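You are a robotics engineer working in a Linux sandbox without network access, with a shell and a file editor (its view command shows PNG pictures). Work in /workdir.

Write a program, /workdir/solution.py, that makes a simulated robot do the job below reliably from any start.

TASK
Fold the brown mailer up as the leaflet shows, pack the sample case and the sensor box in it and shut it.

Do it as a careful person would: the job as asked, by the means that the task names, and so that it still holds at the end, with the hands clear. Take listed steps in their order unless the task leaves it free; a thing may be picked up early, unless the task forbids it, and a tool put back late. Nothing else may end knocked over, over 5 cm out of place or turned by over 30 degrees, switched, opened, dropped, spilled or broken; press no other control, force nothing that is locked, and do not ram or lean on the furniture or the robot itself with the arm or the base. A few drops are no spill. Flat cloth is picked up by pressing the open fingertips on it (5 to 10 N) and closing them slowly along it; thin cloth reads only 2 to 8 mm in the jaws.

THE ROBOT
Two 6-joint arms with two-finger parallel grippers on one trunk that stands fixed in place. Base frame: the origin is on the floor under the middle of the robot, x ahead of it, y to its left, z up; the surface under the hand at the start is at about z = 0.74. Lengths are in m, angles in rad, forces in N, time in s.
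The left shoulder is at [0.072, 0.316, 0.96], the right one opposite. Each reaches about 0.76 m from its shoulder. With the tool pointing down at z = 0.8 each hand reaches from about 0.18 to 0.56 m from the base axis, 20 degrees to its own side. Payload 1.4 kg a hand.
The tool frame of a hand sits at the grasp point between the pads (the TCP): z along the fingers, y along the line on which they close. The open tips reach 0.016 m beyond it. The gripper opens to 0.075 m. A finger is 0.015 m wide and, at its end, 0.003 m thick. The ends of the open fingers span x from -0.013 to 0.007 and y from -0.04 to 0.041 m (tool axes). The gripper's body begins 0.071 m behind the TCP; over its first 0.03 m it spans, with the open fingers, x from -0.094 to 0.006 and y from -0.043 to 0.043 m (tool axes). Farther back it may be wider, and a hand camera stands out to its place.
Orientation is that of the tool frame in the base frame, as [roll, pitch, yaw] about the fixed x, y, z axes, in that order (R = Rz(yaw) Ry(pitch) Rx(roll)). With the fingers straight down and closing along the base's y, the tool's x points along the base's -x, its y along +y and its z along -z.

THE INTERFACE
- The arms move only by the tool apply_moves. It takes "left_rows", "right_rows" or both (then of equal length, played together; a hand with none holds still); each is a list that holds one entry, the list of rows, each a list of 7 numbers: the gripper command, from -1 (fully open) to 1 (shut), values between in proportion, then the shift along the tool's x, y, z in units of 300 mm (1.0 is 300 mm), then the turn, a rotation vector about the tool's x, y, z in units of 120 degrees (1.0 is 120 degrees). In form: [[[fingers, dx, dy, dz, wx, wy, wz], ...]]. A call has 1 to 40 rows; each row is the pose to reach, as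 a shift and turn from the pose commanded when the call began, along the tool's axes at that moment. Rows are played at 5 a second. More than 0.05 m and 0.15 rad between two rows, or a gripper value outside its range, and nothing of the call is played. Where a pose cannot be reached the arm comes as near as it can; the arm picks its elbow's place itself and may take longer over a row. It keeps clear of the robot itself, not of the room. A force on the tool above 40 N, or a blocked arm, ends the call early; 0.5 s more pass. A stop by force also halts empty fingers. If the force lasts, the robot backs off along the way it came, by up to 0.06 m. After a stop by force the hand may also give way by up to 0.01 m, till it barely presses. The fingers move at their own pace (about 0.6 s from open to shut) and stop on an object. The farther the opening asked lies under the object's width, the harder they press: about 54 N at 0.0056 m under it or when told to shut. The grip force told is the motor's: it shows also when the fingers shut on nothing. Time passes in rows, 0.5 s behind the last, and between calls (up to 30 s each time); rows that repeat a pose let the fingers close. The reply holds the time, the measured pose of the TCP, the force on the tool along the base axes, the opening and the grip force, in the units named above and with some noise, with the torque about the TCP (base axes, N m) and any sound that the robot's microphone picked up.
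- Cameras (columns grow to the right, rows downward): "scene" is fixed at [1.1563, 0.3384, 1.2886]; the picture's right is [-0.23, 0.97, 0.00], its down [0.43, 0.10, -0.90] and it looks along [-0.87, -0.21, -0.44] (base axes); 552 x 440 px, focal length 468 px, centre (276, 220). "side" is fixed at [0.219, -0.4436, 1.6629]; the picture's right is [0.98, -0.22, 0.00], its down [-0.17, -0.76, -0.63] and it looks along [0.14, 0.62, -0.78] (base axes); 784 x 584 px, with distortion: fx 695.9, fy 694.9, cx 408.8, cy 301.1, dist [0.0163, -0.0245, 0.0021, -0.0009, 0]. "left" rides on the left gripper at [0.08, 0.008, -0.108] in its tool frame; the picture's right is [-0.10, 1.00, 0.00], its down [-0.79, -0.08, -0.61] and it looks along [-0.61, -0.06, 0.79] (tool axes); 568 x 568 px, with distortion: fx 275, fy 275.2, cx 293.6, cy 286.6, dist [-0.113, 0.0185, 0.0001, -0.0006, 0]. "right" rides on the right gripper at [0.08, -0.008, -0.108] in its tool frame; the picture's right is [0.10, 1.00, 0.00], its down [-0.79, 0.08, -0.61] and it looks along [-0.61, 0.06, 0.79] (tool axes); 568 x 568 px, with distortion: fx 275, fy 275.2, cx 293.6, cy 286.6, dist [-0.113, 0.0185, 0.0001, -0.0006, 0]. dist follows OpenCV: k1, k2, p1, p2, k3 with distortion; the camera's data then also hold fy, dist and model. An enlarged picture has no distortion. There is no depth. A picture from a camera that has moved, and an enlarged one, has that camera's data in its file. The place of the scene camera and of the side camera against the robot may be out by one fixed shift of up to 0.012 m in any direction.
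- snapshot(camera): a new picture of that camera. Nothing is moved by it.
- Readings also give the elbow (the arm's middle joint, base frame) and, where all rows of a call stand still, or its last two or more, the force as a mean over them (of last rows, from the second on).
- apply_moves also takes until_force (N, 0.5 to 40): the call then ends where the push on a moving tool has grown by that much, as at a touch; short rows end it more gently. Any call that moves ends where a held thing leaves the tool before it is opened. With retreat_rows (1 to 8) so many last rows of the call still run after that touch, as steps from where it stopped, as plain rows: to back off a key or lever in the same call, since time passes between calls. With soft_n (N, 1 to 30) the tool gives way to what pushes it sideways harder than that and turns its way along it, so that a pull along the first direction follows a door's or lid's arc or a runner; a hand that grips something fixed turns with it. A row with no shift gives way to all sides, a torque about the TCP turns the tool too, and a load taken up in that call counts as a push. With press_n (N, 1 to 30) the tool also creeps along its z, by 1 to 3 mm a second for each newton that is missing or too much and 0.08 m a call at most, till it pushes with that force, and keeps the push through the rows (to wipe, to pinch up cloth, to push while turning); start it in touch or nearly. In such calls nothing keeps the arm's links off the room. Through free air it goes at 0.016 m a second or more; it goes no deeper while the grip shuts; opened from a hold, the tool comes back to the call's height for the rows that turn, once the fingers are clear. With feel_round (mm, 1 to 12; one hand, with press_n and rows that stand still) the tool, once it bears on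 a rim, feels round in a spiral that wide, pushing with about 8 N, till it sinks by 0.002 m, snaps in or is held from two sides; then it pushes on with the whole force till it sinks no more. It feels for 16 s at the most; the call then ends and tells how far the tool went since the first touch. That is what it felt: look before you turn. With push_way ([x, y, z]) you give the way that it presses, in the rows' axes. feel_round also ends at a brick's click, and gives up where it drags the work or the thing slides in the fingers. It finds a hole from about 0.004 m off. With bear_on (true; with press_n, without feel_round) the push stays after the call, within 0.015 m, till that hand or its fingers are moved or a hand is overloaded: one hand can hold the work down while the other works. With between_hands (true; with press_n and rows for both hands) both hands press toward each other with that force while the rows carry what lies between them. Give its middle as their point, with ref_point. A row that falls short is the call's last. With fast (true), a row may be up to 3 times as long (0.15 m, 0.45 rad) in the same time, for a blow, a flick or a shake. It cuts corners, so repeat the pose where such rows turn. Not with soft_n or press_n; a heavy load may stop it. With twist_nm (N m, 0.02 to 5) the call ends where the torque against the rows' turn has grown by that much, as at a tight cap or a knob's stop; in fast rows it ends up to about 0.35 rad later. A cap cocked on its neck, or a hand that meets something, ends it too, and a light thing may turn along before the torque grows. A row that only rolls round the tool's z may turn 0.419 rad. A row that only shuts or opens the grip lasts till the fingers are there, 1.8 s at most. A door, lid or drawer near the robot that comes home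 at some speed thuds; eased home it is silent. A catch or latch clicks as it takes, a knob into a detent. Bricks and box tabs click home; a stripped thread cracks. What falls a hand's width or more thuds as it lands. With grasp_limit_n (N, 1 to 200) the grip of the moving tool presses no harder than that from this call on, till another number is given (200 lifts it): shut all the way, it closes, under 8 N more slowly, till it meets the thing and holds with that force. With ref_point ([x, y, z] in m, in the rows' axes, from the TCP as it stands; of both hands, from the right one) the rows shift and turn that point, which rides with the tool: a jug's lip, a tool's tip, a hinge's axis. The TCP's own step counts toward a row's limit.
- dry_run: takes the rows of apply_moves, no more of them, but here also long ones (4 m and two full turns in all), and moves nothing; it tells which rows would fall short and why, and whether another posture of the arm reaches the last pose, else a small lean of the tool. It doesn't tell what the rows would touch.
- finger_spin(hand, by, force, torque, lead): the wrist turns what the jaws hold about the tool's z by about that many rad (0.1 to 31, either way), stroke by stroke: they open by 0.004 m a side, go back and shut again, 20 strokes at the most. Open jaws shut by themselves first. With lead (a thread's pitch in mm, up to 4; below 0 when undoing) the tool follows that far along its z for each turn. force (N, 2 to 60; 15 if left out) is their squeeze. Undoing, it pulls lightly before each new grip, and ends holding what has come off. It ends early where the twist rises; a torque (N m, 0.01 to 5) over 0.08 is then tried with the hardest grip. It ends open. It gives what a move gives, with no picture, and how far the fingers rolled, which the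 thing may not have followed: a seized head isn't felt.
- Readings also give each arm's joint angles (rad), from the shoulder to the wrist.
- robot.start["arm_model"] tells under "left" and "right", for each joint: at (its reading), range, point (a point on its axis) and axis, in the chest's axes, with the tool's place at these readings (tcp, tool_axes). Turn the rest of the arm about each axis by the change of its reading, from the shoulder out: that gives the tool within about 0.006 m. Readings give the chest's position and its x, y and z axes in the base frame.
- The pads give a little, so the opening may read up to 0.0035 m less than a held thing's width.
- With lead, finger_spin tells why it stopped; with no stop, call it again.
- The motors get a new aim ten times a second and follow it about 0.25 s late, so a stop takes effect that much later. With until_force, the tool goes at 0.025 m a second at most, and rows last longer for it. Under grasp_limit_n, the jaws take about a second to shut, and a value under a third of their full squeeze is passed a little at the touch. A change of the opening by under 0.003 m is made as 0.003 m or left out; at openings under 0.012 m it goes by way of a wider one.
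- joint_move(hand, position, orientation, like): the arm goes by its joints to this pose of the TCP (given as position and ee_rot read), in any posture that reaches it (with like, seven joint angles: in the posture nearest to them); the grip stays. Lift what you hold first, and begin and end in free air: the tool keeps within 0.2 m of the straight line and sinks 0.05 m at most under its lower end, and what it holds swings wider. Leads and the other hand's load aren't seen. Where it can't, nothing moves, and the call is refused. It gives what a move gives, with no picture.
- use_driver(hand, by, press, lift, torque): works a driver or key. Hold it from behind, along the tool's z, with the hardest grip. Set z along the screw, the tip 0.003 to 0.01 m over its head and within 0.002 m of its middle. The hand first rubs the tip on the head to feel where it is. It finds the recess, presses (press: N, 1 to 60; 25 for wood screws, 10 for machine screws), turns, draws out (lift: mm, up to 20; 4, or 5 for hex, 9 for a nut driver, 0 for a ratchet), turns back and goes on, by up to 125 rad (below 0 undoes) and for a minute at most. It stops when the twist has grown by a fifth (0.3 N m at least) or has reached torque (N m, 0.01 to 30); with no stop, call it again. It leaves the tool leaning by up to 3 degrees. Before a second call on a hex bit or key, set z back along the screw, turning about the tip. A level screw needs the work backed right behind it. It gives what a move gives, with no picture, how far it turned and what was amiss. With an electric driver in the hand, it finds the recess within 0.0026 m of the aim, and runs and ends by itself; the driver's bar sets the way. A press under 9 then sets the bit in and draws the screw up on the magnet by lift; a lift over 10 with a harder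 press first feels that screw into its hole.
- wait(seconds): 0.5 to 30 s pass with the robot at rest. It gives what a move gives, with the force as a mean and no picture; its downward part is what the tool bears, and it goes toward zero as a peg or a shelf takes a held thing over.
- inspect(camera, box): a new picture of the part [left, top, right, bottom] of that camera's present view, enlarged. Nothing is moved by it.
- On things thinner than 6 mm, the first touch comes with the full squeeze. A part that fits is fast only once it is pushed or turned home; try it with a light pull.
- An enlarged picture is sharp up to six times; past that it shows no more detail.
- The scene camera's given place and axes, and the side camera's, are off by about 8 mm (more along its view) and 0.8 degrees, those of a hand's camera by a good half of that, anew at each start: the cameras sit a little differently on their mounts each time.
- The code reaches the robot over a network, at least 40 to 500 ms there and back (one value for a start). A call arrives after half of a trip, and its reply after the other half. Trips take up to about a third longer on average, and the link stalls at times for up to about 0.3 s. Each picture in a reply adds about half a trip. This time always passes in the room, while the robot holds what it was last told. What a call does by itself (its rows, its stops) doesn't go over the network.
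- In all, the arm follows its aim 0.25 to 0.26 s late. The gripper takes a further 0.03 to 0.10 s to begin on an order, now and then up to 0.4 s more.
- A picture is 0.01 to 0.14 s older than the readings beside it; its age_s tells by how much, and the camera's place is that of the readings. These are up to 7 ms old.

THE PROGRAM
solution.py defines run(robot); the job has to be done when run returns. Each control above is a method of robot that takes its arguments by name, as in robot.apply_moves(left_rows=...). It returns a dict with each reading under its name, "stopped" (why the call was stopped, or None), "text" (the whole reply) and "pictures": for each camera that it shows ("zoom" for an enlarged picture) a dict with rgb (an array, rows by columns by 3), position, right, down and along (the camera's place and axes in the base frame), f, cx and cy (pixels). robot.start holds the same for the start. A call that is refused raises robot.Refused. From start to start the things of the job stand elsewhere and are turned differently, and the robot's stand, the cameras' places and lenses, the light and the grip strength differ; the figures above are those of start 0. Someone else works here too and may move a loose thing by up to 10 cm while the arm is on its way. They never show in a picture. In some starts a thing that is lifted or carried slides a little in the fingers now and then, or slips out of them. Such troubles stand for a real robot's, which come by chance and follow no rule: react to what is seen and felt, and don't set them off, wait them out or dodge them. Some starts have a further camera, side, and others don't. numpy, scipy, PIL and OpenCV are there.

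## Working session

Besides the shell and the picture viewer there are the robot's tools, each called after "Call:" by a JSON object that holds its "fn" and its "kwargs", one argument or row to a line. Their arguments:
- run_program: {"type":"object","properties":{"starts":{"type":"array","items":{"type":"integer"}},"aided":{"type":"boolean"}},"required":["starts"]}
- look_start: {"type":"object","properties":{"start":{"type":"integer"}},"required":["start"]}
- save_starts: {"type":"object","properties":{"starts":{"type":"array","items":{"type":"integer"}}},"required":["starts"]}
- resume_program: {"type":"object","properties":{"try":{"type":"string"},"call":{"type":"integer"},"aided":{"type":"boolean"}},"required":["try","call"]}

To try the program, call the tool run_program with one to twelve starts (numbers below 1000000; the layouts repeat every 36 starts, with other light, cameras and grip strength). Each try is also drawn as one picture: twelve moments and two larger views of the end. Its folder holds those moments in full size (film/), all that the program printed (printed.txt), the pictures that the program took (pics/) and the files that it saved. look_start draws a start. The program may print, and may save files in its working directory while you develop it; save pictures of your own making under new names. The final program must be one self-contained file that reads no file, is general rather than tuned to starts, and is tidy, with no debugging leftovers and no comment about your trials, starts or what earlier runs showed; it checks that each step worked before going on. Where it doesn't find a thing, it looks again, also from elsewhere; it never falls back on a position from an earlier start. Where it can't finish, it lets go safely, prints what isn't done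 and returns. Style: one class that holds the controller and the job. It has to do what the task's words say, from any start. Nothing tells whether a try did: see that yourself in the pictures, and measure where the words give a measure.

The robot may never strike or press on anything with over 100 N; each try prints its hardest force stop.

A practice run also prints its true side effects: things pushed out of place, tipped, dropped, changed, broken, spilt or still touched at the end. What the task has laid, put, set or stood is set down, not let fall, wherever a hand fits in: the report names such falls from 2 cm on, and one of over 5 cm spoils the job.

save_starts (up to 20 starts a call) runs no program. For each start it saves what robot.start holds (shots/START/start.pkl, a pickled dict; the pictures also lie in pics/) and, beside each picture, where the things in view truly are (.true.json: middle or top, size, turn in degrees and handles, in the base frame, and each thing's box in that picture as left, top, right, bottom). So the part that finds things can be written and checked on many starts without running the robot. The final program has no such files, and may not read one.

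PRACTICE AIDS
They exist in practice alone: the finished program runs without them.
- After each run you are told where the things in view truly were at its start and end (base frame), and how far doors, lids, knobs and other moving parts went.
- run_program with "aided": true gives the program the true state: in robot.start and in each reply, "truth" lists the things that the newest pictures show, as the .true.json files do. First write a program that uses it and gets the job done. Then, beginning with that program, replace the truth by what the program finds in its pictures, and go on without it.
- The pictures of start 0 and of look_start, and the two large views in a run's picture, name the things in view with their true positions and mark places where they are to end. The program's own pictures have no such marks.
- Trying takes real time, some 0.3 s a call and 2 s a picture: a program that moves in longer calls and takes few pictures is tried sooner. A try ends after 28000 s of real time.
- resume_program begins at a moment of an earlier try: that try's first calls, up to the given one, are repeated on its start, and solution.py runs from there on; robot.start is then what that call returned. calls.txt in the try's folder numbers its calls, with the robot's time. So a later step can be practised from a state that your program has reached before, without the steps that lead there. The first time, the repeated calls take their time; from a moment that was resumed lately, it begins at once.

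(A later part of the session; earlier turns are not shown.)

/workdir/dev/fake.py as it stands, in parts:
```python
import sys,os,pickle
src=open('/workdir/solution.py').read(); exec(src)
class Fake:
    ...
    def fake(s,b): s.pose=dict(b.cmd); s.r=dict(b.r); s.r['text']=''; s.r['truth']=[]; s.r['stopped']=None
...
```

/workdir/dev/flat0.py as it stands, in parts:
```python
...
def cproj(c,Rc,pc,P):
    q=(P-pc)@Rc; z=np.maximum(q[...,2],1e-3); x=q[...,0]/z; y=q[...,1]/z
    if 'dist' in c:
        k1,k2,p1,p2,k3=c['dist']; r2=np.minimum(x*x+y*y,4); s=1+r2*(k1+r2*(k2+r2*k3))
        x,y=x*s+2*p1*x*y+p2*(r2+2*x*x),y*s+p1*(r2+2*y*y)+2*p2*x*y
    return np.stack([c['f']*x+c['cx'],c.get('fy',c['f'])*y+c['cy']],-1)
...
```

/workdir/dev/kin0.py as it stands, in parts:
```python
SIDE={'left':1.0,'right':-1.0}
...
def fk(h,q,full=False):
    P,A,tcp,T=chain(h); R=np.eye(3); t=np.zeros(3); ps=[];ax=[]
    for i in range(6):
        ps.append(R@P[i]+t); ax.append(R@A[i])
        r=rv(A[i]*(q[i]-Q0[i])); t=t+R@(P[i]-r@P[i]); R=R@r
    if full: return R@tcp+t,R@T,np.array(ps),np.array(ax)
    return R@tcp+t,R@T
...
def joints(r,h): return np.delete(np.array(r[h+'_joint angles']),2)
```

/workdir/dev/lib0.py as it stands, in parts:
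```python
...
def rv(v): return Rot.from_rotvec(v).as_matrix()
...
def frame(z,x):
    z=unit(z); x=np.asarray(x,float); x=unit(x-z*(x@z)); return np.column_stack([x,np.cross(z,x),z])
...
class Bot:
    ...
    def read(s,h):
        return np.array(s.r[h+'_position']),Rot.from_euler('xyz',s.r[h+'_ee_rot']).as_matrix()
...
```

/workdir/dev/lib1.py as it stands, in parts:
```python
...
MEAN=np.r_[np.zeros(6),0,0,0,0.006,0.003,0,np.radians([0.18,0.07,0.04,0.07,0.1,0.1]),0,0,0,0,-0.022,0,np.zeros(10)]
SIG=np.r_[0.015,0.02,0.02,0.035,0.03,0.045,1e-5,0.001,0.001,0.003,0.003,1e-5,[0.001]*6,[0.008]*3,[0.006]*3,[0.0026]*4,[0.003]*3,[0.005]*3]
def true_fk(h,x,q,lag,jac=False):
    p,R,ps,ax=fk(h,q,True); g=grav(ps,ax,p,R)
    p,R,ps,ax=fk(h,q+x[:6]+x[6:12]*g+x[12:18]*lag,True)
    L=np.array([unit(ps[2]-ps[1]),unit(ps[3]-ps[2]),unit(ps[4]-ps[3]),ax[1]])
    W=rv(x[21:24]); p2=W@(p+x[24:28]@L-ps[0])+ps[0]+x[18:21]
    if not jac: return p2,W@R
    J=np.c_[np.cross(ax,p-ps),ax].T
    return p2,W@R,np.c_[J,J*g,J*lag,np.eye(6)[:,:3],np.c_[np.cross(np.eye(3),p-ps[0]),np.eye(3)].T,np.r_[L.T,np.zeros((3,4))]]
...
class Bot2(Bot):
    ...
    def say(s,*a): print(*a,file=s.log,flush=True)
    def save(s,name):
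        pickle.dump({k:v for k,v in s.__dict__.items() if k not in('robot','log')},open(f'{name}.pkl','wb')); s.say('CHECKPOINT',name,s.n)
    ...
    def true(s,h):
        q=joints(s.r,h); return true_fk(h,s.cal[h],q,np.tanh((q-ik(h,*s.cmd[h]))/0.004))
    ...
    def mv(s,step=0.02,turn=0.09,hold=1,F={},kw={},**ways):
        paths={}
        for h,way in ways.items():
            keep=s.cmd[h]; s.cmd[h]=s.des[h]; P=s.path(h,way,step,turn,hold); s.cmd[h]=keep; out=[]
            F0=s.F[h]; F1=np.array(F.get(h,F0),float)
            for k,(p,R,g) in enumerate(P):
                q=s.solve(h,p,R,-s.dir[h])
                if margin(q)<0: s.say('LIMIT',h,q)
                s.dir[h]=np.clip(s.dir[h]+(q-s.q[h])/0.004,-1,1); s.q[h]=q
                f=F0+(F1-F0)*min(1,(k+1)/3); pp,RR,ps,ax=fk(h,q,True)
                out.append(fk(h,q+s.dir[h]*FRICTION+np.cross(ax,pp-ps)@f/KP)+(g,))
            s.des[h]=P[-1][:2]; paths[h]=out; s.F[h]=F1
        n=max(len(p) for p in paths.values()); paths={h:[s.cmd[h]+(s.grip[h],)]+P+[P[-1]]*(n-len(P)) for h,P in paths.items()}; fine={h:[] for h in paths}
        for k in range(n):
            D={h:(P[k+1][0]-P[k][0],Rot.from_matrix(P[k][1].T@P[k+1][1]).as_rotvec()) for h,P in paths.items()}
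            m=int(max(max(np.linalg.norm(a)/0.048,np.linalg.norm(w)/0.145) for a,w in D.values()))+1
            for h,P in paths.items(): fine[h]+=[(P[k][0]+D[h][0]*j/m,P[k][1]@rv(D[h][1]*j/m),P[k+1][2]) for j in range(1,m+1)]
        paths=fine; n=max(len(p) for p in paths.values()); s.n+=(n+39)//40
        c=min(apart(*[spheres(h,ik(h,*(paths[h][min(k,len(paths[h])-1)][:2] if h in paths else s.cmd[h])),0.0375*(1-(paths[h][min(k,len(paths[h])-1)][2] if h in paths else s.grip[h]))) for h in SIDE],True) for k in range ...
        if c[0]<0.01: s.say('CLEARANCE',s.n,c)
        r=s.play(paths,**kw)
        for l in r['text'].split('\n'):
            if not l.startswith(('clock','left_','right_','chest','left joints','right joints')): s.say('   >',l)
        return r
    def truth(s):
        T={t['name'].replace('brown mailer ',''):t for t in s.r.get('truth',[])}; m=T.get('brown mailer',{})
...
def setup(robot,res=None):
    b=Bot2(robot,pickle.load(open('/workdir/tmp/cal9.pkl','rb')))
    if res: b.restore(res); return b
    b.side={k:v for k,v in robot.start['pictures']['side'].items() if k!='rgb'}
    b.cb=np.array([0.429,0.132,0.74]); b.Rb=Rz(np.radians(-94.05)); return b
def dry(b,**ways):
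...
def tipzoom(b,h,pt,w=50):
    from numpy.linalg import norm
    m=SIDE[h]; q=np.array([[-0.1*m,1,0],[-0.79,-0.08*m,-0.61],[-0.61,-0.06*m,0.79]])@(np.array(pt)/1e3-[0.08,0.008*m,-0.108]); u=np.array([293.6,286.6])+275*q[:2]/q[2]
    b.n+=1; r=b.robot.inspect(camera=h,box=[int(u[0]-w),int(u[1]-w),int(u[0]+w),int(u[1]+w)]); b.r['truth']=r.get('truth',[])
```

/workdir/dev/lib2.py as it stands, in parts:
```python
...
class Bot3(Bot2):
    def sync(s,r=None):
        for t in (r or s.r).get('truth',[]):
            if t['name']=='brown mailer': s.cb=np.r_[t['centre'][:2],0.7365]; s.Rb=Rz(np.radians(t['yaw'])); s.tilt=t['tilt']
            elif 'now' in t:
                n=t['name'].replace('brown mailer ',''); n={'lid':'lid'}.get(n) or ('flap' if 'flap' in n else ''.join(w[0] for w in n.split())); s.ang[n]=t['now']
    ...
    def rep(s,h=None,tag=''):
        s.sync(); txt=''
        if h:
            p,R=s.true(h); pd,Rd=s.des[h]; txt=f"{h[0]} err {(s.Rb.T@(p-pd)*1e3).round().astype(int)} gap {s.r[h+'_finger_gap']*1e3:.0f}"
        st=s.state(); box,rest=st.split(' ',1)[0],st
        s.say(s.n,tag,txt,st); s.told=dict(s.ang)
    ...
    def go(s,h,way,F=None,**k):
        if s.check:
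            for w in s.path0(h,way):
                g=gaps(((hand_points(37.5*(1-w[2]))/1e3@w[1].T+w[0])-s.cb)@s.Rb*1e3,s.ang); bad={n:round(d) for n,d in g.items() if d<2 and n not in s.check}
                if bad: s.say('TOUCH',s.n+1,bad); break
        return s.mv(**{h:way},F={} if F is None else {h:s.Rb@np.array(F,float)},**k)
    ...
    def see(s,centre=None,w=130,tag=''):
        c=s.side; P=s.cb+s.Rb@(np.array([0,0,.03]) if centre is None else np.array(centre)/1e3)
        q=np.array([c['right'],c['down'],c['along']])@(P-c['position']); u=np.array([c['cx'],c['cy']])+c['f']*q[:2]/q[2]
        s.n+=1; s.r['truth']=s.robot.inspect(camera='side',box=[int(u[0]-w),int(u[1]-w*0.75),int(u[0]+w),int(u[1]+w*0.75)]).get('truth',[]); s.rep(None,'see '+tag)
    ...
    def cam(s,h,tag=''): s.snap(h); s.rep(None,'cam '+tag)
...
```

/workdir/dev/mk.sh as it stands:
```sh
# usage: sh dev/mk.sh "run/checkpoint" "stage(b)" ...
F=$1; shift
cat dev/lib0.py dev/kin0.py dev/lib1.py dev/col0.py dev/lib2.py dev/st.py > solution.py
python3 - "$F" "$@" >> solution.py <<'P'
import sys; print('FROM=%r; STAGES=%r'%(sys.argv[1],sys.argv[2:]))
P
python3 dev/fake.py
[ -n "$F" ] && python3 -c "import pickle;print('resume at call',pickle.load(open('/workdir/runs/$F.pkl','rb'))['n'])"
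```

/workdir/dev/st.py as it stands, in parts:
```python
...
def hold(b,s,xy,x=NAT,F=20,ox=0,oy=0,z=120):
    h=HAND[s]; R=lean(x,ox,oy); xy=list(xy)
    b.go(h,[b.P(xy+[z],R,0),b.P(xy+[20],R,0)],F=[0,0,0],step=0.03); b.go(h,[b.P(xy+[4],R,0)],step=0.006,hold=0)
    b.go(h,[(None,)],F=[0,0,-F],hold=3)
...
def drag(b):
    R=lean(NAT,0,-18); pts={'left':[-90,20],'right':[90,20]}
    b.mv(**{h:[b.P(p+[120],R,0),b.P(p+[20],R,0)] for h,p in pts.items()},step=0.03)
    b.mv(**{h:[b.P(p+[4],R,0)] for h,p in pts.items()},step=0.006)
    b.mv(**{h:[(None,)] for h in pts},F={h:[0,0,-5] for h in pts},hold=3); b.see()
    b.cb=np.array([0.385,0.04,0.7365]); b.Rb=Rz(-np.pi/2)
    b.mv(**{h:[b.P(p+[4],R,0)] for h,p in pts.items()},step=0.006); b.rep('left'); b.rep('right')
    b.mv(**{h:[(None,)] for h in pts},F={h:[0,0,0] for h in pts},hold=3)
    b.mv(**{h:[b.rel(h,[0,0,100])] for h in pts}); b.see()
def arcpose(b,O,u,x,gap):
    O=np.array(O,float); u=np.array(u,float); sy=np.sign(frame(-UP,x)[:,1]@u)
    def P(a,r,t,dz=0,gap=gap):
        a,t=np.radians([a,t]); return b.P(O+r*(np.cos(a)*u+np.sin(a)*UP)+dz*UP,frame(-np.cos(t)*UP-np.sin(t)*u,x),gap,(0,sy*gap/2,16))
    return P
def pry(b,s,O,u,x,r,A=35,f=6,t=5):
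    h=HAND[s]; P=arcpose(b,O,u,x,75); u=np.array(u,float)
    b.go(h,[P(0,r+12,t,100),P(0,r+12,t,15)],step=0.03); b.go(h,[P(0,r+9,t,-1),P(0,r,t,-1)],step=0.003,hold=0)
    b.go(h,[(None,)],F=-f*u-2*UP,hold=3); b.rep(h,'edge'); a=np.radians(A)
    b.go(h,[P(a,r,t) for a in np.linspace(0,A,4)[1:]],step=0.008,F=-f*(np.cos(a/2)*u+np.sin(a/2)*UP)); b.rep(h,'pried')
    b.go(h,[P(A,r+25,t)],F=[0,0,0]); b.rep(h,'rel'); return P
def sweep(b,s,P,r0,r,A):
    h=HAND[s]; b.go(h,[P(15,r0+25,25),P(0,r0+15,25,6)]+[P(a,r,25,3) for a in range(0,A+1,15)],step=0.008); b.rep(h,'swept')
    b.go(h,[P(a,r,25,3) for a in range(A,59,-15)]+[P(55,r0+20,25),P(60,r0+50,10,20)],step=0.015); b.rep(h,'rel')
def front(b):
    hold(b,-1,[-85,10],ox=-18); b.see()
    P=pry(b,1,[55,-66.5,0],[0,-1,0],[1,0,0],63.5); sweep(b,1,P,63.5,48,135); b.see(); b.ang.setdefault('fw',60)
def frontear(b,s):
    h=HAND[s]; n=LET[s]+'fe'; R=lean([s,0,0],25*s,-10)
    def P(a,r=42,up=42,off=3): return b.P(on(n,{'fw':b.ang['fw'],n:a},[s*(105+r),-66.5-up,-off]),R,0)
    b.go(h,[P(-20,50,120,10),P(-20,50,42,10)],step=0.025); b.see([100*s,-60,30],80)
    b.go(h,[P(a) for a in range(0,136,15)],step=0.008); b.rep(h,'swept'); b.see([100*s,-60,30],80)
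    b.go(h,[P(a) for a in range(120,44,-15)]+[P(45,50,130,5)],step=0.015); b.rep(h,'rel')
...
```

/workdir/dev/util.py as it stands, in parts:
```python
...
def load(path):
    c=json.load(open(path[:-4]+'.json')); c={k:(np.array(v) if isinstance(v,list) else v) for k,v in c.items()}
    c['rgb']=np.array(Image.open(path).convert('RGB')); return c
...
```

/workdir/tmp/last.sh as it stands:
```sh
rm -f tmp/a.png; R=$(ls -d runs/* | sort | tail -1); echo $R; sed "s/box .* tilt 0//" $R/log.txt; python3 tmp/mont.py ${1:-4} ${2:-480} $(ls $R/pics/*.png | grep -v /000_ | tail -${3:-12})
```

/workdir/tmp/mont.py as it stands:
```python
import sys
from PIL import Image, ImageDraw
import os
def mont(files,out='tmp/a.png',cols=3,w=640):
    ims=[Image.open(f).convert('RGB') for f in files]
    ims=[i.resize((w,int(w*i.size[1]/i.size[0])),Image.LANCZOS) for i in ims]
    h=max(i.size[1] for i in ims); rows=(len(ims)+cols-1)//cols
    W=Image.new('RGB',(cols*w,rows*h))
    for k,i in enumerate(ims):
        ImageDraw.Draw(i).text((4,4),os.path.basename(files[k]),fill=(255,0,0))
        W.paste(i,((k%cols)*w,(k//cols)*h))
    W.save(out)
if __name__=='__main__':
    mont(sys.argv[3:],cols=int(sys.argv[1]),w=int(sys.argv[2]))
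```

Call:
{"fn": "run_program", "kwargs": {
  "starts": [9],
  "aided": true
}}

```text
start 9: the program crashed; ended at 73 s after 31 calls; force stops 0; side effects: mailer is still touched; picture: runs/017_start9/film.png
truly, at the start (base frame, m): brown mailer middle [0.429, 0.132, 0.741], turned -94.0 degrees; sample case middle [0.54, 0.487, 0.749], turned -173.0 degrees; brown mailer inside top [0.433, 0.132, 0.743], turned -94.0 degrees; sensor box middle [0.63, -0.147, 0.75], turned -137.0 degrees; brown mailer left inner wall middle [0.444, 0.344, 0.741], turned to 0.0 degrees (shut 90.0, open 0.0); brown mailer left front ear middle [0.341, 0.274, 0.741], turned to -0.0 degrees (shut 90.0, open 0.0); brown mailer left wall top middle [0.441, 0.309, 0.741], turned to 0.0 degrees (shut 90.0, open 0.0); brown mailer right inner wall middle [0.414, -0.079, 0.741], turned to 0.0 degrees (shut 90.0, open 0.0); brown mailer left outer wall middle [0.439, 0.273, 0.741], turned to 0.0 degrees (shut 90.0, open 0.0); brown mailer right wall top middle [0.417, -0.044, 0.741], turned to 0.0 degrees (shut 90.0, open 0.0)
truly, at the end (base frame, m): brown mailer middle [0.4, 0.064, 0.741], turned -90.0 degrees; sample case middle [0.54, 0.487, 0.749], turned -173.0 degrees; brown mailer inside top [0.404, 0.064, 0.743], turned -90.0 degrees; sensor box middle [0.63, -0.147, 0.75], turned -137.0 degrees; brown mailer left outer wall middle [0.4, 0.205, 0.742], turned to 0.0 degrees (shut 90.0, open 0.0); brown mailer left wall top middle [0.399, 0.241, 0.742], turned to -0.0 degrees (shut 90.0, open 0.0); brown mailer left back ear middle [0.497, 0.199, 0.742], turned to 0.0 degrees (shut 90.0, open 0.0); brown mailer left front ear middle [0.302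, 0.198, 0.742], turned to 0.0 degrees (shut 90.0, open 0.0); brown mailer left inner wall middle [0.399, 0.276, 0.742], turned to -0.0 degrees (shut 90.0, open 0.0); brown mailer back wall middle [0.499, 0.064, 0.741], turned to 0.0 degrees (shut 90.0, open 0.0); brown mailer front wall middle [0.301, 0.063, 0.741], turned to -0.0 degrees (shut 90.0, open 0.0); brown mailer left lid wing middle [0.597, 0.186, 0.742], turned to 0.0 degrees (shut 90.0, open 0.0); brown mailer lid middle [0.597, 0.065, 0.741], turned to -0.0 degrees (shut 90.0, open 0.0); brown mailer right outer wall middle [0.401, -0.077, 0.741], turned to -0.0 degrees (shut 90.0, open 0.0); brown mailer right back ear middle [0.498, -0.071, 0.742], turned to 0.0 degrees (shut 90.0, open 0.0); brown mailer right front ear middle [0.303, -0.071, 0.742], turned to 0.0 degrees (shut 90.0, open 0.0)
truly, parts that move: brown mailer left inner wall turns from 90 (shut) to 0 (open) degrees: 0 at the start, 0 to 0 on the way, -0 at the end; brown mailer left front ear turns from 90 (shut) to 0 (open) degrees: -0 at the start, -0 to -0 on the way, 0 at the end; brown mailer left wall top turns from 90 (shut) to 0 (open) degrees: 0 at the start, 0 to 0 on the way, -0 at the end; brown mailer right inner wall turns from 90 (shut) to 0 (open) degrees: 0 at the start, 0 to 0 on the way, 0 at the end; brown mailer left outer wall turns from 90 (shut) to 0 (open) degrees: 0 at the start, 0 to 0 on the way, 0 at the end; brown mailer right wall top turns from 90 (shut) to 0 (open) degrees: 0 at the start, 0 to 0 on the way, 0 at the end; brown mailer right outer wall turns from 90 (shut) to 0 (open) degrees: 0 at the start, 0 to 0 on the way, -0 at the end; brown mailer right back ear turns from 90 (shut) to 0 (open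) degrees: 0 at the start, 0 to 0 on the way, 0 at the end
Traceback (most recent call last):
  File "solution.py", line 258, in run
    for st in STAGES: b.say('==',st); eval(st); b.save(''.join(c for c in st.replace('(b','',1) if c.isalnum() or c=='-'))
                                      ~~~~^^^^
  File "<string>", line 1, in <module>
  File "solution.py", line 299, in backear
    P=pry(b,s,[105*s,92,0],[s,0,0],NAT,62); sweep(b,s,P,62,48,135); b.see()
                                            ~~~~~^^^^^^^^^^^^^^^^^
  File "solution.py", line 288, in sweep
    b.go(h,[P(a,r,25,3) for a in range(A,59,-15)]+[P(55,r0+20,25),P(60,r0+50,10,20)],step=0.015); b.rep(h,'rel')
    ~~~~^^^^^^^^^^^^^^^^^^^^^^^^^^^^^^^^^^^^^^^^^^^^^^^^^^^^^^^^^^^^^^^^^^^^^^^^^^^^^^^^^^^^^^^^
  File "solution.py", line 239, in go
    return s.mv(**{h:way},F={} if F is None else {h:s.Rb@np.array(F,float)},**k)
           ~~~~^^^^^^^^^^^^^^^^^^^^^^^^^^^^^^^^^^^^^^^^^^^^^^^^^^^^^^^^^^^^^^^^^
  File "solution.py", line 117, in mv
    q=s.solve(h,p,R,-s.dir[h])
  File "solution.py", line 109, in solve
    q=ik(h,pa,Ra); assert q is not None,('unreachable',h,s.n,s.Rb.T@(p-s.cb)); pt,Rt=true_fk(h,s.cal[h],q,lag); pa=pa+p-pt; Ra=R@Rt.T@Ra
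                          ^^^^^^^^^^^^^
AssertionError: ('unreachable', 'right', 31, array([0.1268, 0.092 , 0.1393]))
```

```bash
cd /workdir; sh tmp/last.sh 4 450 8
```

```text
runs/017_start9
== drag(b)
4 see   box [429. 132.] -94.0 
5  l err [-13   8   2] gap 0 box [400.  67.] -91.0 
5  r err [-9  2  0] gap 0 box [400.  67.] -91.0 
8 see   box [398.  65.] -91.0 
CHECKPOINT drag 8
== front(b)
12 see   box [398.  65.] -91.0 
15 edge r err [0 2 0] gap 75 box [398.  65.] -91.0 
16 pried r err [-7 25 -1] gap 75 box [400.  64.] -90.0 
17 rel r err [ 0  2 -2] gap 75 box [400.  64.] -90.0 
18 swept r err [ 2 -1 -1] gap 75 box [400.  64.] -90.0 
19 rel r err [-1  2 -2] gap 75 box [400.  64.] -90.0 
20 see   box [400.  64.] -90.0 
CHECKPOINT front 20
== frontear(b,1)
   > right hand out of reach, approached as far as the arm can: row 6 (row 6: the arm would meet the robot's body; short by 0.007 m and 0.017 rad)
22 see   box [400.  64.] -90.0 
23 swept r err [-42 -40  53] gap 0 box [400.  64.] -90.0 
24 see   box [400.  64.] -90.0 
   > right hand out of reach, approached as far as the arm can: row 12 (row 12: the arm would meet the robot's body; short by 0.009 m and 0.0 rad)
25 rel r err [-52 -31  63] gap 0 box [400.  64.] -90.0 
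CHECKPOINT frontear1 25
== backear(b,1)
   > right hand out of reach, approached as far as the arm can: row 18 (row 18: joint 4 at its end (1 is at the shoulder); short by 0.013 m and 0.07 rad)
28 edge r err [-73 -68 146] gap 75 box [400.  64.] -90.0 
   > right hand out of reach, approached as far as the arm can: row 1 (row 1: joint 4 at its end (1 is at the shoulder); short by 0.012 m and 0.017 rad)
29 pried r err [-69 -61 121] gap 75 box [400.  64.] -90.0 
   > right hand out of reach, approached as far as the arm can: row 3 (row 3: joint 4 at its end (1 is at the shoulder); short by 0.01 m and 0.035 rad)
30 rel r err [-52 -56 126] gap 75 box [400.  64.] -90.0 
31 swept r err [-47 -75 117] gap 75 box [400.  64.] -90.0 
```

View /workdir/tmp/a.png

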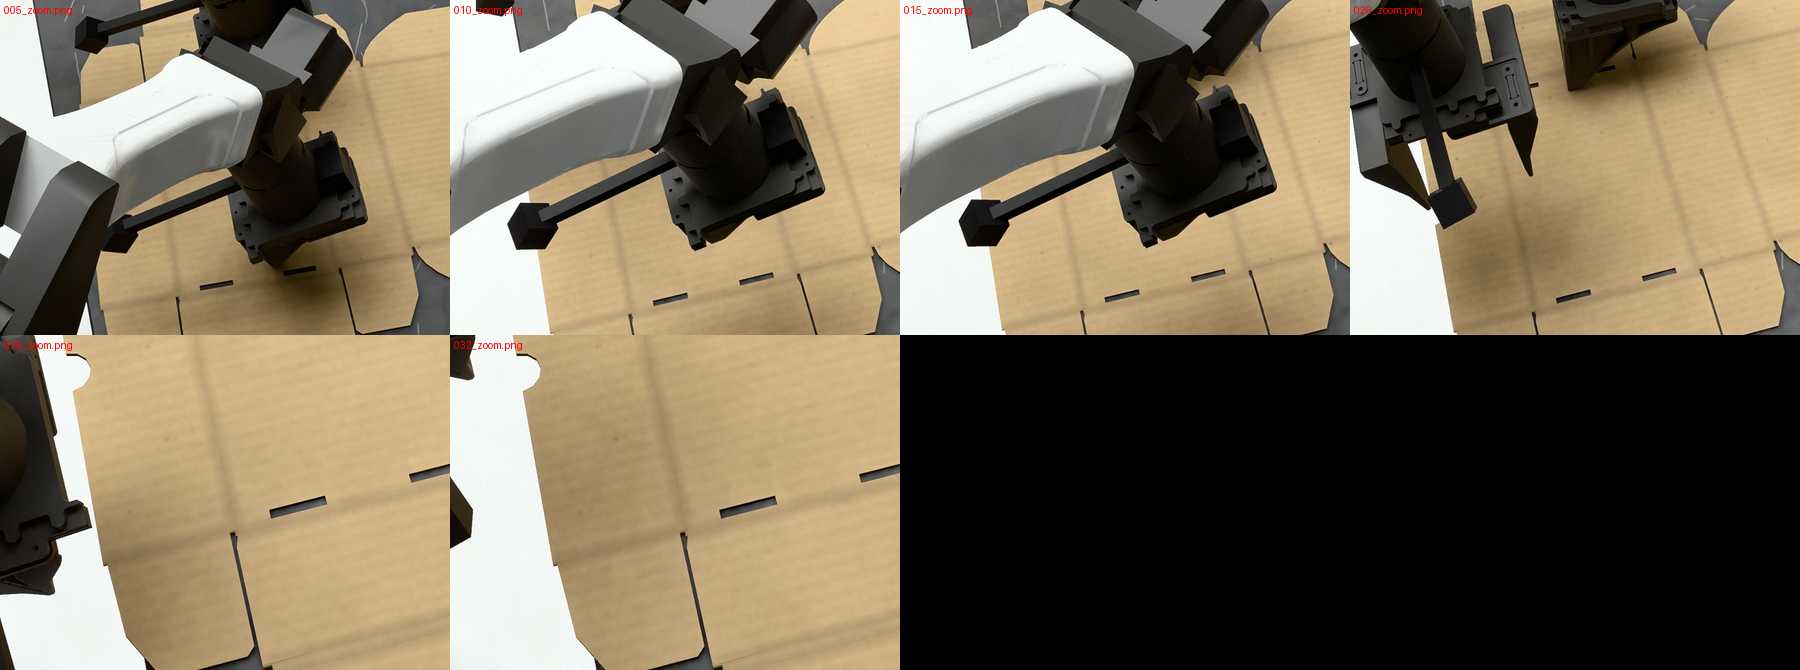

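```bash
cd /workdir; grep -l cal9 tmp/*.py; cat tmp/c5.py | cut -c1-260; cat dev/e2.py | cut -c1-220
```

```text
tmp/c5.py
import sys,pickle
for f in('lib0','kin0','lib1'): exec(open(f'dev/{f}.py').read())
from scipy.optimize import least_squares
D=pickle.load(open('tmp/cal.pkl','rb')); cal={}
for h in SIDE:
    L=D[9,h]
    def res(x):
        r=[]
        for l in L:
            pt,Rt=fk(h,l['q']); Rm=Rt.T@l['Rc']; pm=Rt.T@(l['pc']-pt)
            p,R=true_fk(h,x,l['q'],np.tanh((l['q']-l['qc'])/0.004)); pc=p+R@(pm+x[28:31]); Rc=R@rv(x[31:34])@Rm; dR=l['R']@Rc.T
            r.append(np.r_[(l['p']+dR@(p-pc)-p)/0.0006,Rot.from_matrix(dR).as_rotvec()/0.002])
        return np.r_[np.ravel(r),(x-MEAN)/SIG]
    o=least_squares(res,MEAN,x_scale=SIG); cal[h]=o.x; print(o.cost,o.x[18:])
    print(true_fk(h,o.x,np.array([0.403,0.874,1.478,0.763,1.562,0.407]),np.array([1,-1,-1,1,0,0]))[0])
pickle.dump(cal,open('tmp/cal9.pkl','wb'))
def run(robot):
    b=Bot(robot); log=[]
    T={t['name']:t for t in robot.start['truth']}; m=T['brown mailer']; c=np.array(m['centre']); 
    side=robot.start['pictures']['side']
    def px(P):
        q=np.array([side['right'],side['down'],side['along']])@(P-side['position']); return np.array([side['cx'],side['cy']])+side['f']*q[:2]/q[2]
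    if abs(m['yaw']+94)<0.1 and abs(c[0]-0.429)<0.001:
        p=np.array([0.42,-0.03,0.92]); 
        for which in 'yx':
            al=unit(p+[0,0.02,0.02]-side['position']); z=np.array([0.2,-0.79,-0.57]); z=unit(z-al*(z@al))
            R=frame(z,np.cross(-al,z)) if which=='y' else frame(z,al)
            if margin(ik('left',p,R))<0: R=frame(z,-R[:,0])
            print(ik('left',p,R))
            for g in(-1,1):
                b.go(left=[(p,R,g)],hold=4); b.show('left')
                for d,w in((0.07,130),(0.02,65)):
                    u=px(p-d*R[:,2]-0.02*R[:,0]*(d>0.05))
                    r=robot.inspect(camera='side',box=[int(u[0]-w),int(u[1]-w*0.75),int(u[0]+w),int(u[1]+w*0.75)])
                    log.append(('g','left',b.cmd['left'],b.r,r['pictures']['zoom']))
        b.go(left=[([0.3,0.45,0.98],DOWN,-1)])
    rng=np.random.default_rng(1)
    for h in SIDE:
        o='left' if h=='right' else 'right'
        b.go(**{o:[([0.22,0.5*SIDE[o],0.98],DOWN,-1)]})
        n=0
        while n<14:
            p=np.array([rng.uniform(0.25,0.55),rng.uniform(-0.1,0.3)*SIDE[h]+c[1]*0.5,rng.uniform(0.80,0.93)])
            R=rv(np.r_[rng.normal(size=2)*0.35,0])@Rz(rng.uniform(-2.2,1.2)*SIDE[h])@DOWN
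            if margin(ik(h,p,R))<0.1 or R[2,2]>-0.75: continue
            cam=p+R@[0.08,0,-0.108]; al=R@[-0.61,0,0.79]
            if cam[0]<0.2 or unit(c-cam)@al<0.8: continue
            n+=1
            b.go(**{h:[(p,R,1)]},hold=2); b.show(h); print(np.degrees(joints(b.r,h)-ik(h,p,R)).round(2))
            r=robot.snapshot(camera=h); log.append(('c',h,b.cmd[h],b.r,r['pictures'][h]))
    pickle.dump((robot.start,log),open('log.pkl','wb'))
```

```bash
cd /workdir; cat > tmp/tip.py <<'E'
import sys,pickle
for f in('lib0','kin0','flat0'): exec(open(f'dev/{f}.py').read())
from PIL import Image
ims=[]
for n in(14,9,30):
  st,log=pickle.load(open(f'runs/005_start{n}/log.pkl','rb'))
  for h in SIDE:
    for r,c in ([(st,st['pictures'][h])]+[(l[3],l[4]) for l in log if l[0]=='c' and l[1]==h][:1])[(n!=14):]:
        p=np.array(r[h+'_position']); R=Rot.from_euler('xyz',r[h+'_ee_rot']).as_matrix(); Rc=np.array([c['right'],c['down'],c['along']]).T; g=r[h+'_finger_gap']/2
        if n==14 and g<0.01: print(h,(R.T@(np.array(c['position'])-p)).round(4),(R.T@Rc).T.round(4).tolist(),{k:v for k,v in c.items() if k in('f','fy','cx','cy','dist')})
        P=np.array([[0.006,s*(g+t),z] for s in(1,-1) for t,z in((0,0.016),(0.0025,0.016),(0.0075,-0.012),(0,-0.012))])
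        uv=cproj(c,Rc,np.array(c['position']),p+P@R.T); m=uv.mean(0).astype(int)
        w=110 if g>0.01 else 55; k=440/(2*w); im=cv2.resize(c['rgb'][m[1]-w//2:m[1]+w//2,m[0]-w:m[0]+w],None,fx=k,fy=k,interpolation=cv2.INTER_CUBIC); im=cv2.resize(im,(440,220))
        im=(255*(im/255.)**0.6).astype('u1')
        for q in (uv-m+[w,w//2]+0.5)*k: cv2.circle(im,tuple(q.astype(int)),2,(255,0,0),-1)
        ims.append(im)
Image.fromarray(np.vstack([np.hstack(ims[i:i+4]) for i in range(0,8,4)])).save('tmp/a.png')
E
python3 tmp/tip.py
```

```text
left [ 0.0798  0.0085 -0.1071] [[-0.0982, 0.9952, 0.0012], [-0.7884, -0.077, -0.6104], [-0.6072, -0.0608, 0.7921]] {'f': 275.0, 'cx': 293.6, 'cy': 286.6, 'fy': 275.2, 'dist': array([-0.113 ,  0.0185,  0.0001, -0.0006,  0.    ])}
right [ 0.0801 -0.0083 -0.1075] [[0.0989, 0.9951, -0.0008], [-0.7864, 0.0777, -0.613], [-0.6098, 0.0613, 0.7902]] {'f': 275.0, 'cx': 293.6, 'cy': 286.6, 'fy': 275.2, 'dist': array([-0.113 ,  0.0185,  0.0001, -0.0006,  0.    ])}
```

View /workdir/tmp/a.png

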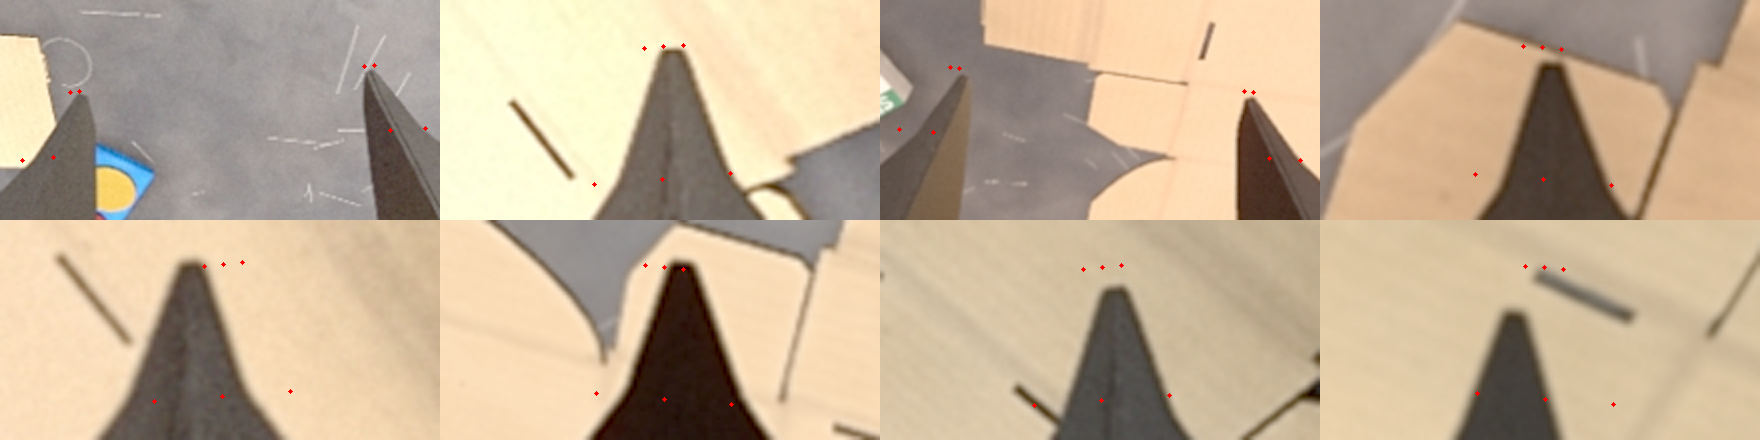

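```bash
cd /workdir; cat > tmp/c6.py <<'E'
import sys,pickle
for f in('lib0','kin0','lib1','flat0'): exec(open(f'dev/{f}.py').read())
from scipy.optimize import least_squares
D=pickle.load(open('tmp/cal.pkl','rb'))
def apex(c,uv):
    m=np.round(uv).astype(int); K=8; im=c['rgb'][m[1]-20:m[1]+30,m[0]-25:m[0]+25,0].astype('f4'); im=cv2.resize(im,None,fx=K,fy=K,interpolation=cv2.INTER_CUBIC)
    lo,hi=np.percentile(im,2),np.percentile(im,60); n,lab=cv2.connectedComponents((im<(lo+hi)/2).astype('u1')); k=np.bincount(lab[-1][lab[-1]>0]).argmax(); M=lab==k
    rows=np.where(M.sum(1)>3*K)[0]; top=rows[0]; rr=np.arange(top+2*K,top+14*K); rr=rr[rr<len(M)]; w=M[rr].sum(1); cx=(M[rr]*np.arange(M.shape[1])).sum(1)/w
    a=np.polyfit(rr-top,cx,1); b=np.polyfit(rr-top,w,1)
    return np.array([m[0]-25+(a[1]+.5)/K-.5,m[1]-20+top/K-.5]),b[1]/K,b[0],a[0]
for n in(14,9,30):
  st,log=pickle.load(open(f'runs/005_start{n}/log.pkl','rb')); cal={}
  for h in SIDE:
    A=[]
    for l in log:
        if l[0]=='c' and l[1]==h:
            r,c=l[3],l[4]; p,R=fk(h,joints(r,h)); Rc=np.array([c['right'],c['down'],c['along']]).T; Rm=R.T@Rc; pm=R.T@(np.array(c['position'])-p)
            try: u,w,sl,tl=apex(c,cproj(c,Rm,pm,np.array([0.006,0,0.016]))); A.append(np.r_[u,w,sl,tl])
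            except Exception: pass
    A=np.array(A); a=np.median(A,0); print(n,h,a,np.median(abs(A-a),0)[:2],pm)
    L=D[n,h]
    def res(x):
        r=[]
        for l in L:
            pt,Rt=fk(h,l['q']); Rm=Rt.T@l['Rc']; pm=Rt.T@(l['pc']-pt)
            p,R=true_fk(h,x,l['q'],np.tanh((l['q']-l['qc'])/0.004)); pc=p+R@(pm+x[28:31]); Rc=R@rv(x[31:34])@Rm; dR=l['R']@Rc.T
            r.append(np.r_[(l['p']+dR@(p-pc)-p)/0.0006,Rot.from_matrix(dR).as_rotvec()/0.002])
        return np.r_[np.ravel(r),(x-MEAN)/SIG,(cproj(c,rv(x[31:34])@Rm,pm+x[28:31],np.array([0.006,0,0.016]))-a[:2])/0.5]
    o=least_squares(res,MEAN,x_scale=SIG); cal[h]=o.x; print('  cost',round(o.cost),o.x[28:],np.sqrt(np.diag(np.linalg.inv(o.jac.T@o.jac)))[28:31])
  pickle.dump(cal,open(f'tmp/calb{n}.pkl','wb'))
E
python3 tmp/c6.py; python3 -c "
import json,glob
for n in (14,30):
  print(n,[ (t['centre'],t['yaw']) for f in glob.glob(f'/workdir/shots/{n}/pics/*.true.json') for t in json.load(open(f))['things'] if t['name']=='brown mailer'][0], glob.glob(f'/workdir/shots/{n}/pics/*side.png'))"
```

```text
14 left [293.5597 255.4375   6.1112   0.707    0.0273] [0.0311 0.0625] [ 0.0794  0.0076 -0.1071]
  cost 58 [ 0.0016 -0.0011 -0.0014 -0.0053 -0.0031 -0.0022] [0.0002 0.0005 0.0005]
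14 right [297.1844 257.625    6.0089   0.695    0.0338] [0.0937 0.125 ] [ 0.0793 -0.0082 -0.1077]
  cost 56 [ 0.0022 -0.0025 -0.001  -0.0079  0.0046 -0.002 ] [0.0003 0.0005 0.0006]
9 left [284.4251 252.5625   6.2579   0.7272  -0.0277] [0.0661 0.0625] [ 0.0796  0.0075 -0.1071]
  cost 55 [-0.0049  0.0027  0.0033 -0.0078  0.0048  0.0002] [0.0002 0.0004 0.0005]
9 right [297.9511 252.5      6.3061   0.7274   0.0078] [0.0407 0.0625] [ 0.0804 -0.0084 -0.1074]
  cost 39 [-0.0036 -0.0001  0.0028  0.0054 -0.0021  0.0046] [0.0004 0.0004 0.0008]
30 left [296.264  259.       6.3796   0.6912   0.0289] [0.0587 0.    ] [ 0.0795  0.0077 -0.1075]
  cost 69 [ 0.0018 -0.0017  0.0021 -0.0015 -0.0015  0.0038] [0.0002 0.0005 0.0005]
30 right [287.1073 263.75     5.9424   0.6727  -0.048 ] [0.0426 0.    ] [ 0.0793 -0.0078 -0.1077]
  cost 69 [ 0.007   0.0032 -0.      0.0023 -0.0081 -0.0039] [0.0004 0.0005 0.0007]
14 ([0.366, 0.078, 0.741], -94.0) ['/workdir/shots/14/pics/000_side.png']
30 ([0.4, 0.117, 0.741], -84.0) ['/workdir/shots/30/pics/000_side.png']
```

```bash
cd /workdir; sed -i "s/0\.7365/0.74/g; s#tmp/cal9.pkl#tmp/calb14.pkl#; s/\[0.429,0.132,0.74\]/[0.366,0.078,0.74]/" dev/lib2.py; sed -i 's/Fake(9)/Fake(14)/' dev/fake.py; python3 - <<'E'
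s=open('dev/lib1.py').read()
s=s.replace("        return r\n    def truth","        assert 'out of reach' not in r['text']\n        return r\n    def truth")
open('dev/lib1.py','w').write(s)
s=open('dev/st.py').read()
s=s.replace("[0.385,0.04,0.7365]","[0.365,0.01,0.74]").replace("F={h:[0,0,-5] for h in pts}","F={h:[0,0,-4] for h in pts}")
s=s.replace("""    hold(b,-1,[-70,30]); b.see()""","")
a=s.index('def front(b)'); e=s.index('def frontear')
s=s[:a]+'''def holdl(b): hold(b,-1,[-85,10],ox=-18)
def front(b):
    for f,t in((6,5),(10,5),(14,5),(10,12)):
        P=pry(b,1,[55,-66.5,0],[0,-1,0],[1,0,0],63.5,f=f,t=t); b.cam('right')
        if b.ang.get('fw',0)>5 or FAKE: break
    else: raise Exception
    sweep(b,1,P,63.5,48,135); b.see()
    if FAKE: b.ang['fw']=60
'''+s[e:]
s=s.replace("b.rep(h,'edge');","b.cam(h,'edge'); b.rep(h);")
s="FAKE=False\n"+s
open('dev/st.py','w').write(s)
s=open('dev/fake.py').read().replace("exec(src)","exec(src); FAKE=True"); open('dev/fake.py','w').write(s)
E
sh dev/mk.sh "" "drag(b)" "holdl(b)" "front(b)" "frontear(b,1)" "backear(b,1)" 2>&1 | tail -20
```

```text
== drag(b)
== holdl(b)
== front(b)
== frontear(b,1)
== backear(b,1)
```

Call:
{"fn": "run_program", "kwargs": {
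  "starts": [14],
  "aided": true
}}

```text
start 14: the program crashed; ended at 63 s after 39 calls; force stops 0; side effects: mailer is still touched; picture: runs/018_start14/film.png
truly, at the start (base frame, m): brown mailer middle [0.366, 0.078, 0.741], turned -94.0 degrees; sample case middle [0.484, 0.337, 0.749], turned -36.0 degrees; brown mailer inside top [0.37, 0.078, 0.743], turned -94.0 degrees; sensor box middle [0.458, -0.275, 0.75], turned -55.0 degrees; brown mailer right wall top middle [0.352, -0.098, 0.741], turned to 0.0 degrees (shut 90.0, open 0.0); brown mailer right outer wall middle [0.355, -0.062, 0.741], turned to 0.0 degrees (shut 90.0, open 0.0); brown mailer right inner wall middle [0.349, -0.133, 0.741], turned to 0.0 degrees (shut 90.0, open 0.0); brown mailer right front ear middle [0.258, -0.049, 0.741], turned to -0.0 degrees (shut 90.0, open 0.0); brown mailer right back ear middle [0.453, -0.063, 0.741], turned to 0.0 degrees (shut 90.0, open 0.0); brown mailer front wall middle [0.267, 0.086, 0.741], turned to 0.0 degrees (shut 90.0, open 0.0); brown mailer back wall middle [0.465, 0.071, 0.741], turned to -0.0 degrees (shut 90.0, open 0.0); brown mailer right lid wing middle [0.554, -0.058, 0.741], turned to 0.0 degrees (shut 90.0, open 0.0); brown mailer left inner wall middle [0.382, 0.29, 0.741], turned to 0.0 degrees (shut 90.0, open 0.0); brown mailer lid middle [0.562, 0.063, 0.741], turned to -0.0 degrees (shut 90.0, open 0.0); brown mailer left front ear middle [0.278, 0.22, 0.741], turned to -0.0 degrees (shut 90.0, open 0.0); brown mailer left wall top middle [0.379, 0.255, 0.741], turned to 0.0 degrees (shut 90.0, open 0.0)
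truly, at the end (base frame, m): brown mailer middle [0.384, 0.034, 0.741], turned -85.0 degrees; sample case middle [0.484, 0.337, 0.749], turned -36.0 degrees; brown mailer inside top [0.388, 0.034, 0.743], turned -85.0 degrees; sensor box middle [0.458, -0.275, 0.75], turned -55.0 degrees; brown mailer left outer wall middle [0.371, 0.174, 0.742], turned to 0.2 degrees (shut 90.0, open 0.0); brown mailer left wall top middle [0.368, 0.21, 0.742], turned to 0.0 degrees (shut 90.0, open 0.0); brown mailer front wall middle [0.286, 0.025, 0.742], turned to 0.0 degrees (shut 90.0, open 0.0); brown mailer left back ear middle [0.469, 0.177, 0.742], turned to 0.2 degrees (shut 90.0, open 0.0); brown mailer right front ear middle [0.299, -0.11, 0.742], turned to 0.0 degrees (shut 90.0, open 0.0); brown mailer left front ear middle [0.275, 0.159, 0.742], turned to -0.0 degrees (shut 90.0, open 0.0); brown mailer left inner wall middle [0.365, 0.245, 0.742], turned to 0.0 degrees (shut 90.0, open 0.0); brown mailer back wall middle [0.483, 0.043, 0.741], turned to -0.0 degrees (shut 90.0, open 0.0); brown mailer right outer wall middle [0.397, -0.107, 0.742], turned to 0.0 degrees (shut 90.0, open 0.0); brown mailer right wall top middle [0.4, -0.143, 0.742], turned to -0.0 degrees (shut 90.0, open 0.0); brown mailer left lid wing middle [0.57, 0.172, 0.742], turned to 0.2 degrees (shut 90.0, open 0.0); brown mailer right inner wall middle [0.403, -0.178, 0.742], turned to -0.0 degrees (shut 90.0, open 0.0)
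truly, parts that move: brown mailer right wall top turns from 90 (shut) to 0 (open) degrees: 0 at the start, 0 to 0 on the way, -0 at the end; brown mailer right outer wall turns from 90 (shut) to 0 (open) degrees: 0 at the start, 0 to 0 on the way, 0 at the end; brown mailer right inner wall turns from 90 (shut) to 0 (open) degrees: 0 at the start, 0 to 0 on the way, -0 at the end; brown mailer right front ear turns from 90 (shut) to 0 (open) degrees: -0 at the start, -0 to -0 on the way, 0 at the end; brown mailer right back ear turns from 90 (shut) to 0 (open) degrees: 0 at the start, 0 to 0 on the way, 0 at the end; brown mailer front wall turns from 90 (shut) to 0 (open) degrees: 0 at the start, 0 to 1.1 on the way, 0 at the end; brown mailer back wall turns from 90 (shut) to 0 (open) degrees: -0 at the start, -0 to -0 on the way, -0 at the end; brown mailer right lid wing turns from 90 (shut) to 0 (open) degrees: 0 at the start, 0 to 0 on the way, 0 at the end
Traceback (most recent call last):
  File "solution.py", line 259, in run
    for st in STAGES: b.say('==',st); eval(st); b.save(''.join(c for c in st.replace('(b','',1) if c.isalnum() or c=='-'))
                                      ~~~~^^^^
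  File "<string>", line 1, in <module>
  File "solution.py", line 296, in front
    else: raise Exception
          ^^^^^^^^^^^^^^^
Exception
```

```bash
cd /workdir; sh tmp/last.sh 4 400 8
```

```text
runs/018_start14
== drag(b)
4 see   box [366.  78.] -94.0 
5  l err [-20   1   0] gap 0 box [369.  39.] -92.0 
5  r err [-11  -2   1] gap 0 box [369.  39.] -92.0 
8 see   box [369.  36.] -92.0 
CHECKPOINT drag 8
== holdl(b)
CHECKPOINT holdl 11
== front(b)
15 cam edge  box [369.  36.] -92.0 
15  r err [ 1 -4 -2] gap 75 box [369.  36.] -92.0 
16 pried r err [-7 22 -1] gap 75 box [369.  36.] -92.0 
17 rel r err [ 2  1 -2] gap 75 box [369.  36.] -92.0 
18 cam   box [369.  36.] -92.0 
22 cam edge  box [369.  36.] -92.0 
22  r err [ 2 -3 -2] gap 75 box [369.  36.] -92.0 
23 pried r err [-11  43   8] gap 75 box [370.  35.] -91.0 
24 rel r err [ 2  2 -1] gap 75 box [370.  35.] -91.0 
25 cam   box [370.  35.] -91.0 
29 cam edge  box [370.  35.] -91.0 
29  r err [ 3 -3 -2] gap 75 box [370.  35.] -91.0 
30 pried r err [-16  68  18] gap 75 box [375.  35.] -89.0 
31 rel r err [-6 27  2] gap 75 box [375.  35.] -89.0 
32 cam   box [375.  35.] -89.0 
36 cam edge  box [376.  35.] -89.0 
36  r err [3 3 1] gap 75 box [376.  35.] -89.0 
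37 pried r err [-10  40  12] gap 75 box [384.  34.] -85.0 
38 rel r err [-3 14  3] gap 75 box [384.  34.] -85.0 
39 cam   box [384.  34.] -85.0 
```

```bash
cd /workdir; cat >> dev/st.py <<'E'
def slow(b,f,t,dz):
    h='right'; u=np.array([0,-1.,0]); r=63.5; P=arcpose(b,[40,-66.5,0],u,[1,0,0],75)
    b.go(h,[P(0,r+12,t,40),P(0,r+12,t,15)],F=[0,0,0],step=0.03); b.go(h,[P(0,r+9,t,dz),P(0,r,t,dz)],step=0.003,hold=0)
    b.go(h,[(None,)],F=-f*u-2*UP,hold=3); R=frame(-UP,[1,0,0]); tipzoom(b,h,(0,37.5*np.sign(R[:,1]@u),16),25)
    for k in range(9):
        b.go(h,[P(0,r,t,dz+1.5*k)],F=-f*u,hold=0); b.sync(); p,R=b.true(h)
        tip=b.Rb.T@(p+R@[0,0.0375*np.sign((b.Rb.T@R)[:,1]@u),0.016]-b.cb)*1e3
        b.say(k,tip.round(1),b.ang.get('fw'),b.r['right_force'],np.degrees(Rot.from_matrix(R@b.des[h][1].T).as_rotvec()).round(1))
        if tip[1]>-122: break
        if k in(3,6): tipzoom(b,h,(0,37.5*np.sign((b.Rb.T@R)[:,1]@u),16),25)
E
sh dev/mk.sh 018_start14/holdl "slow(b,6,5,-1)" "slow(b,6,2,-1)" 2>&1 | tail -20
```

```text
== slow(b,6,5,-1)
== slow(b,6,2,-1)

resume at call 11
```

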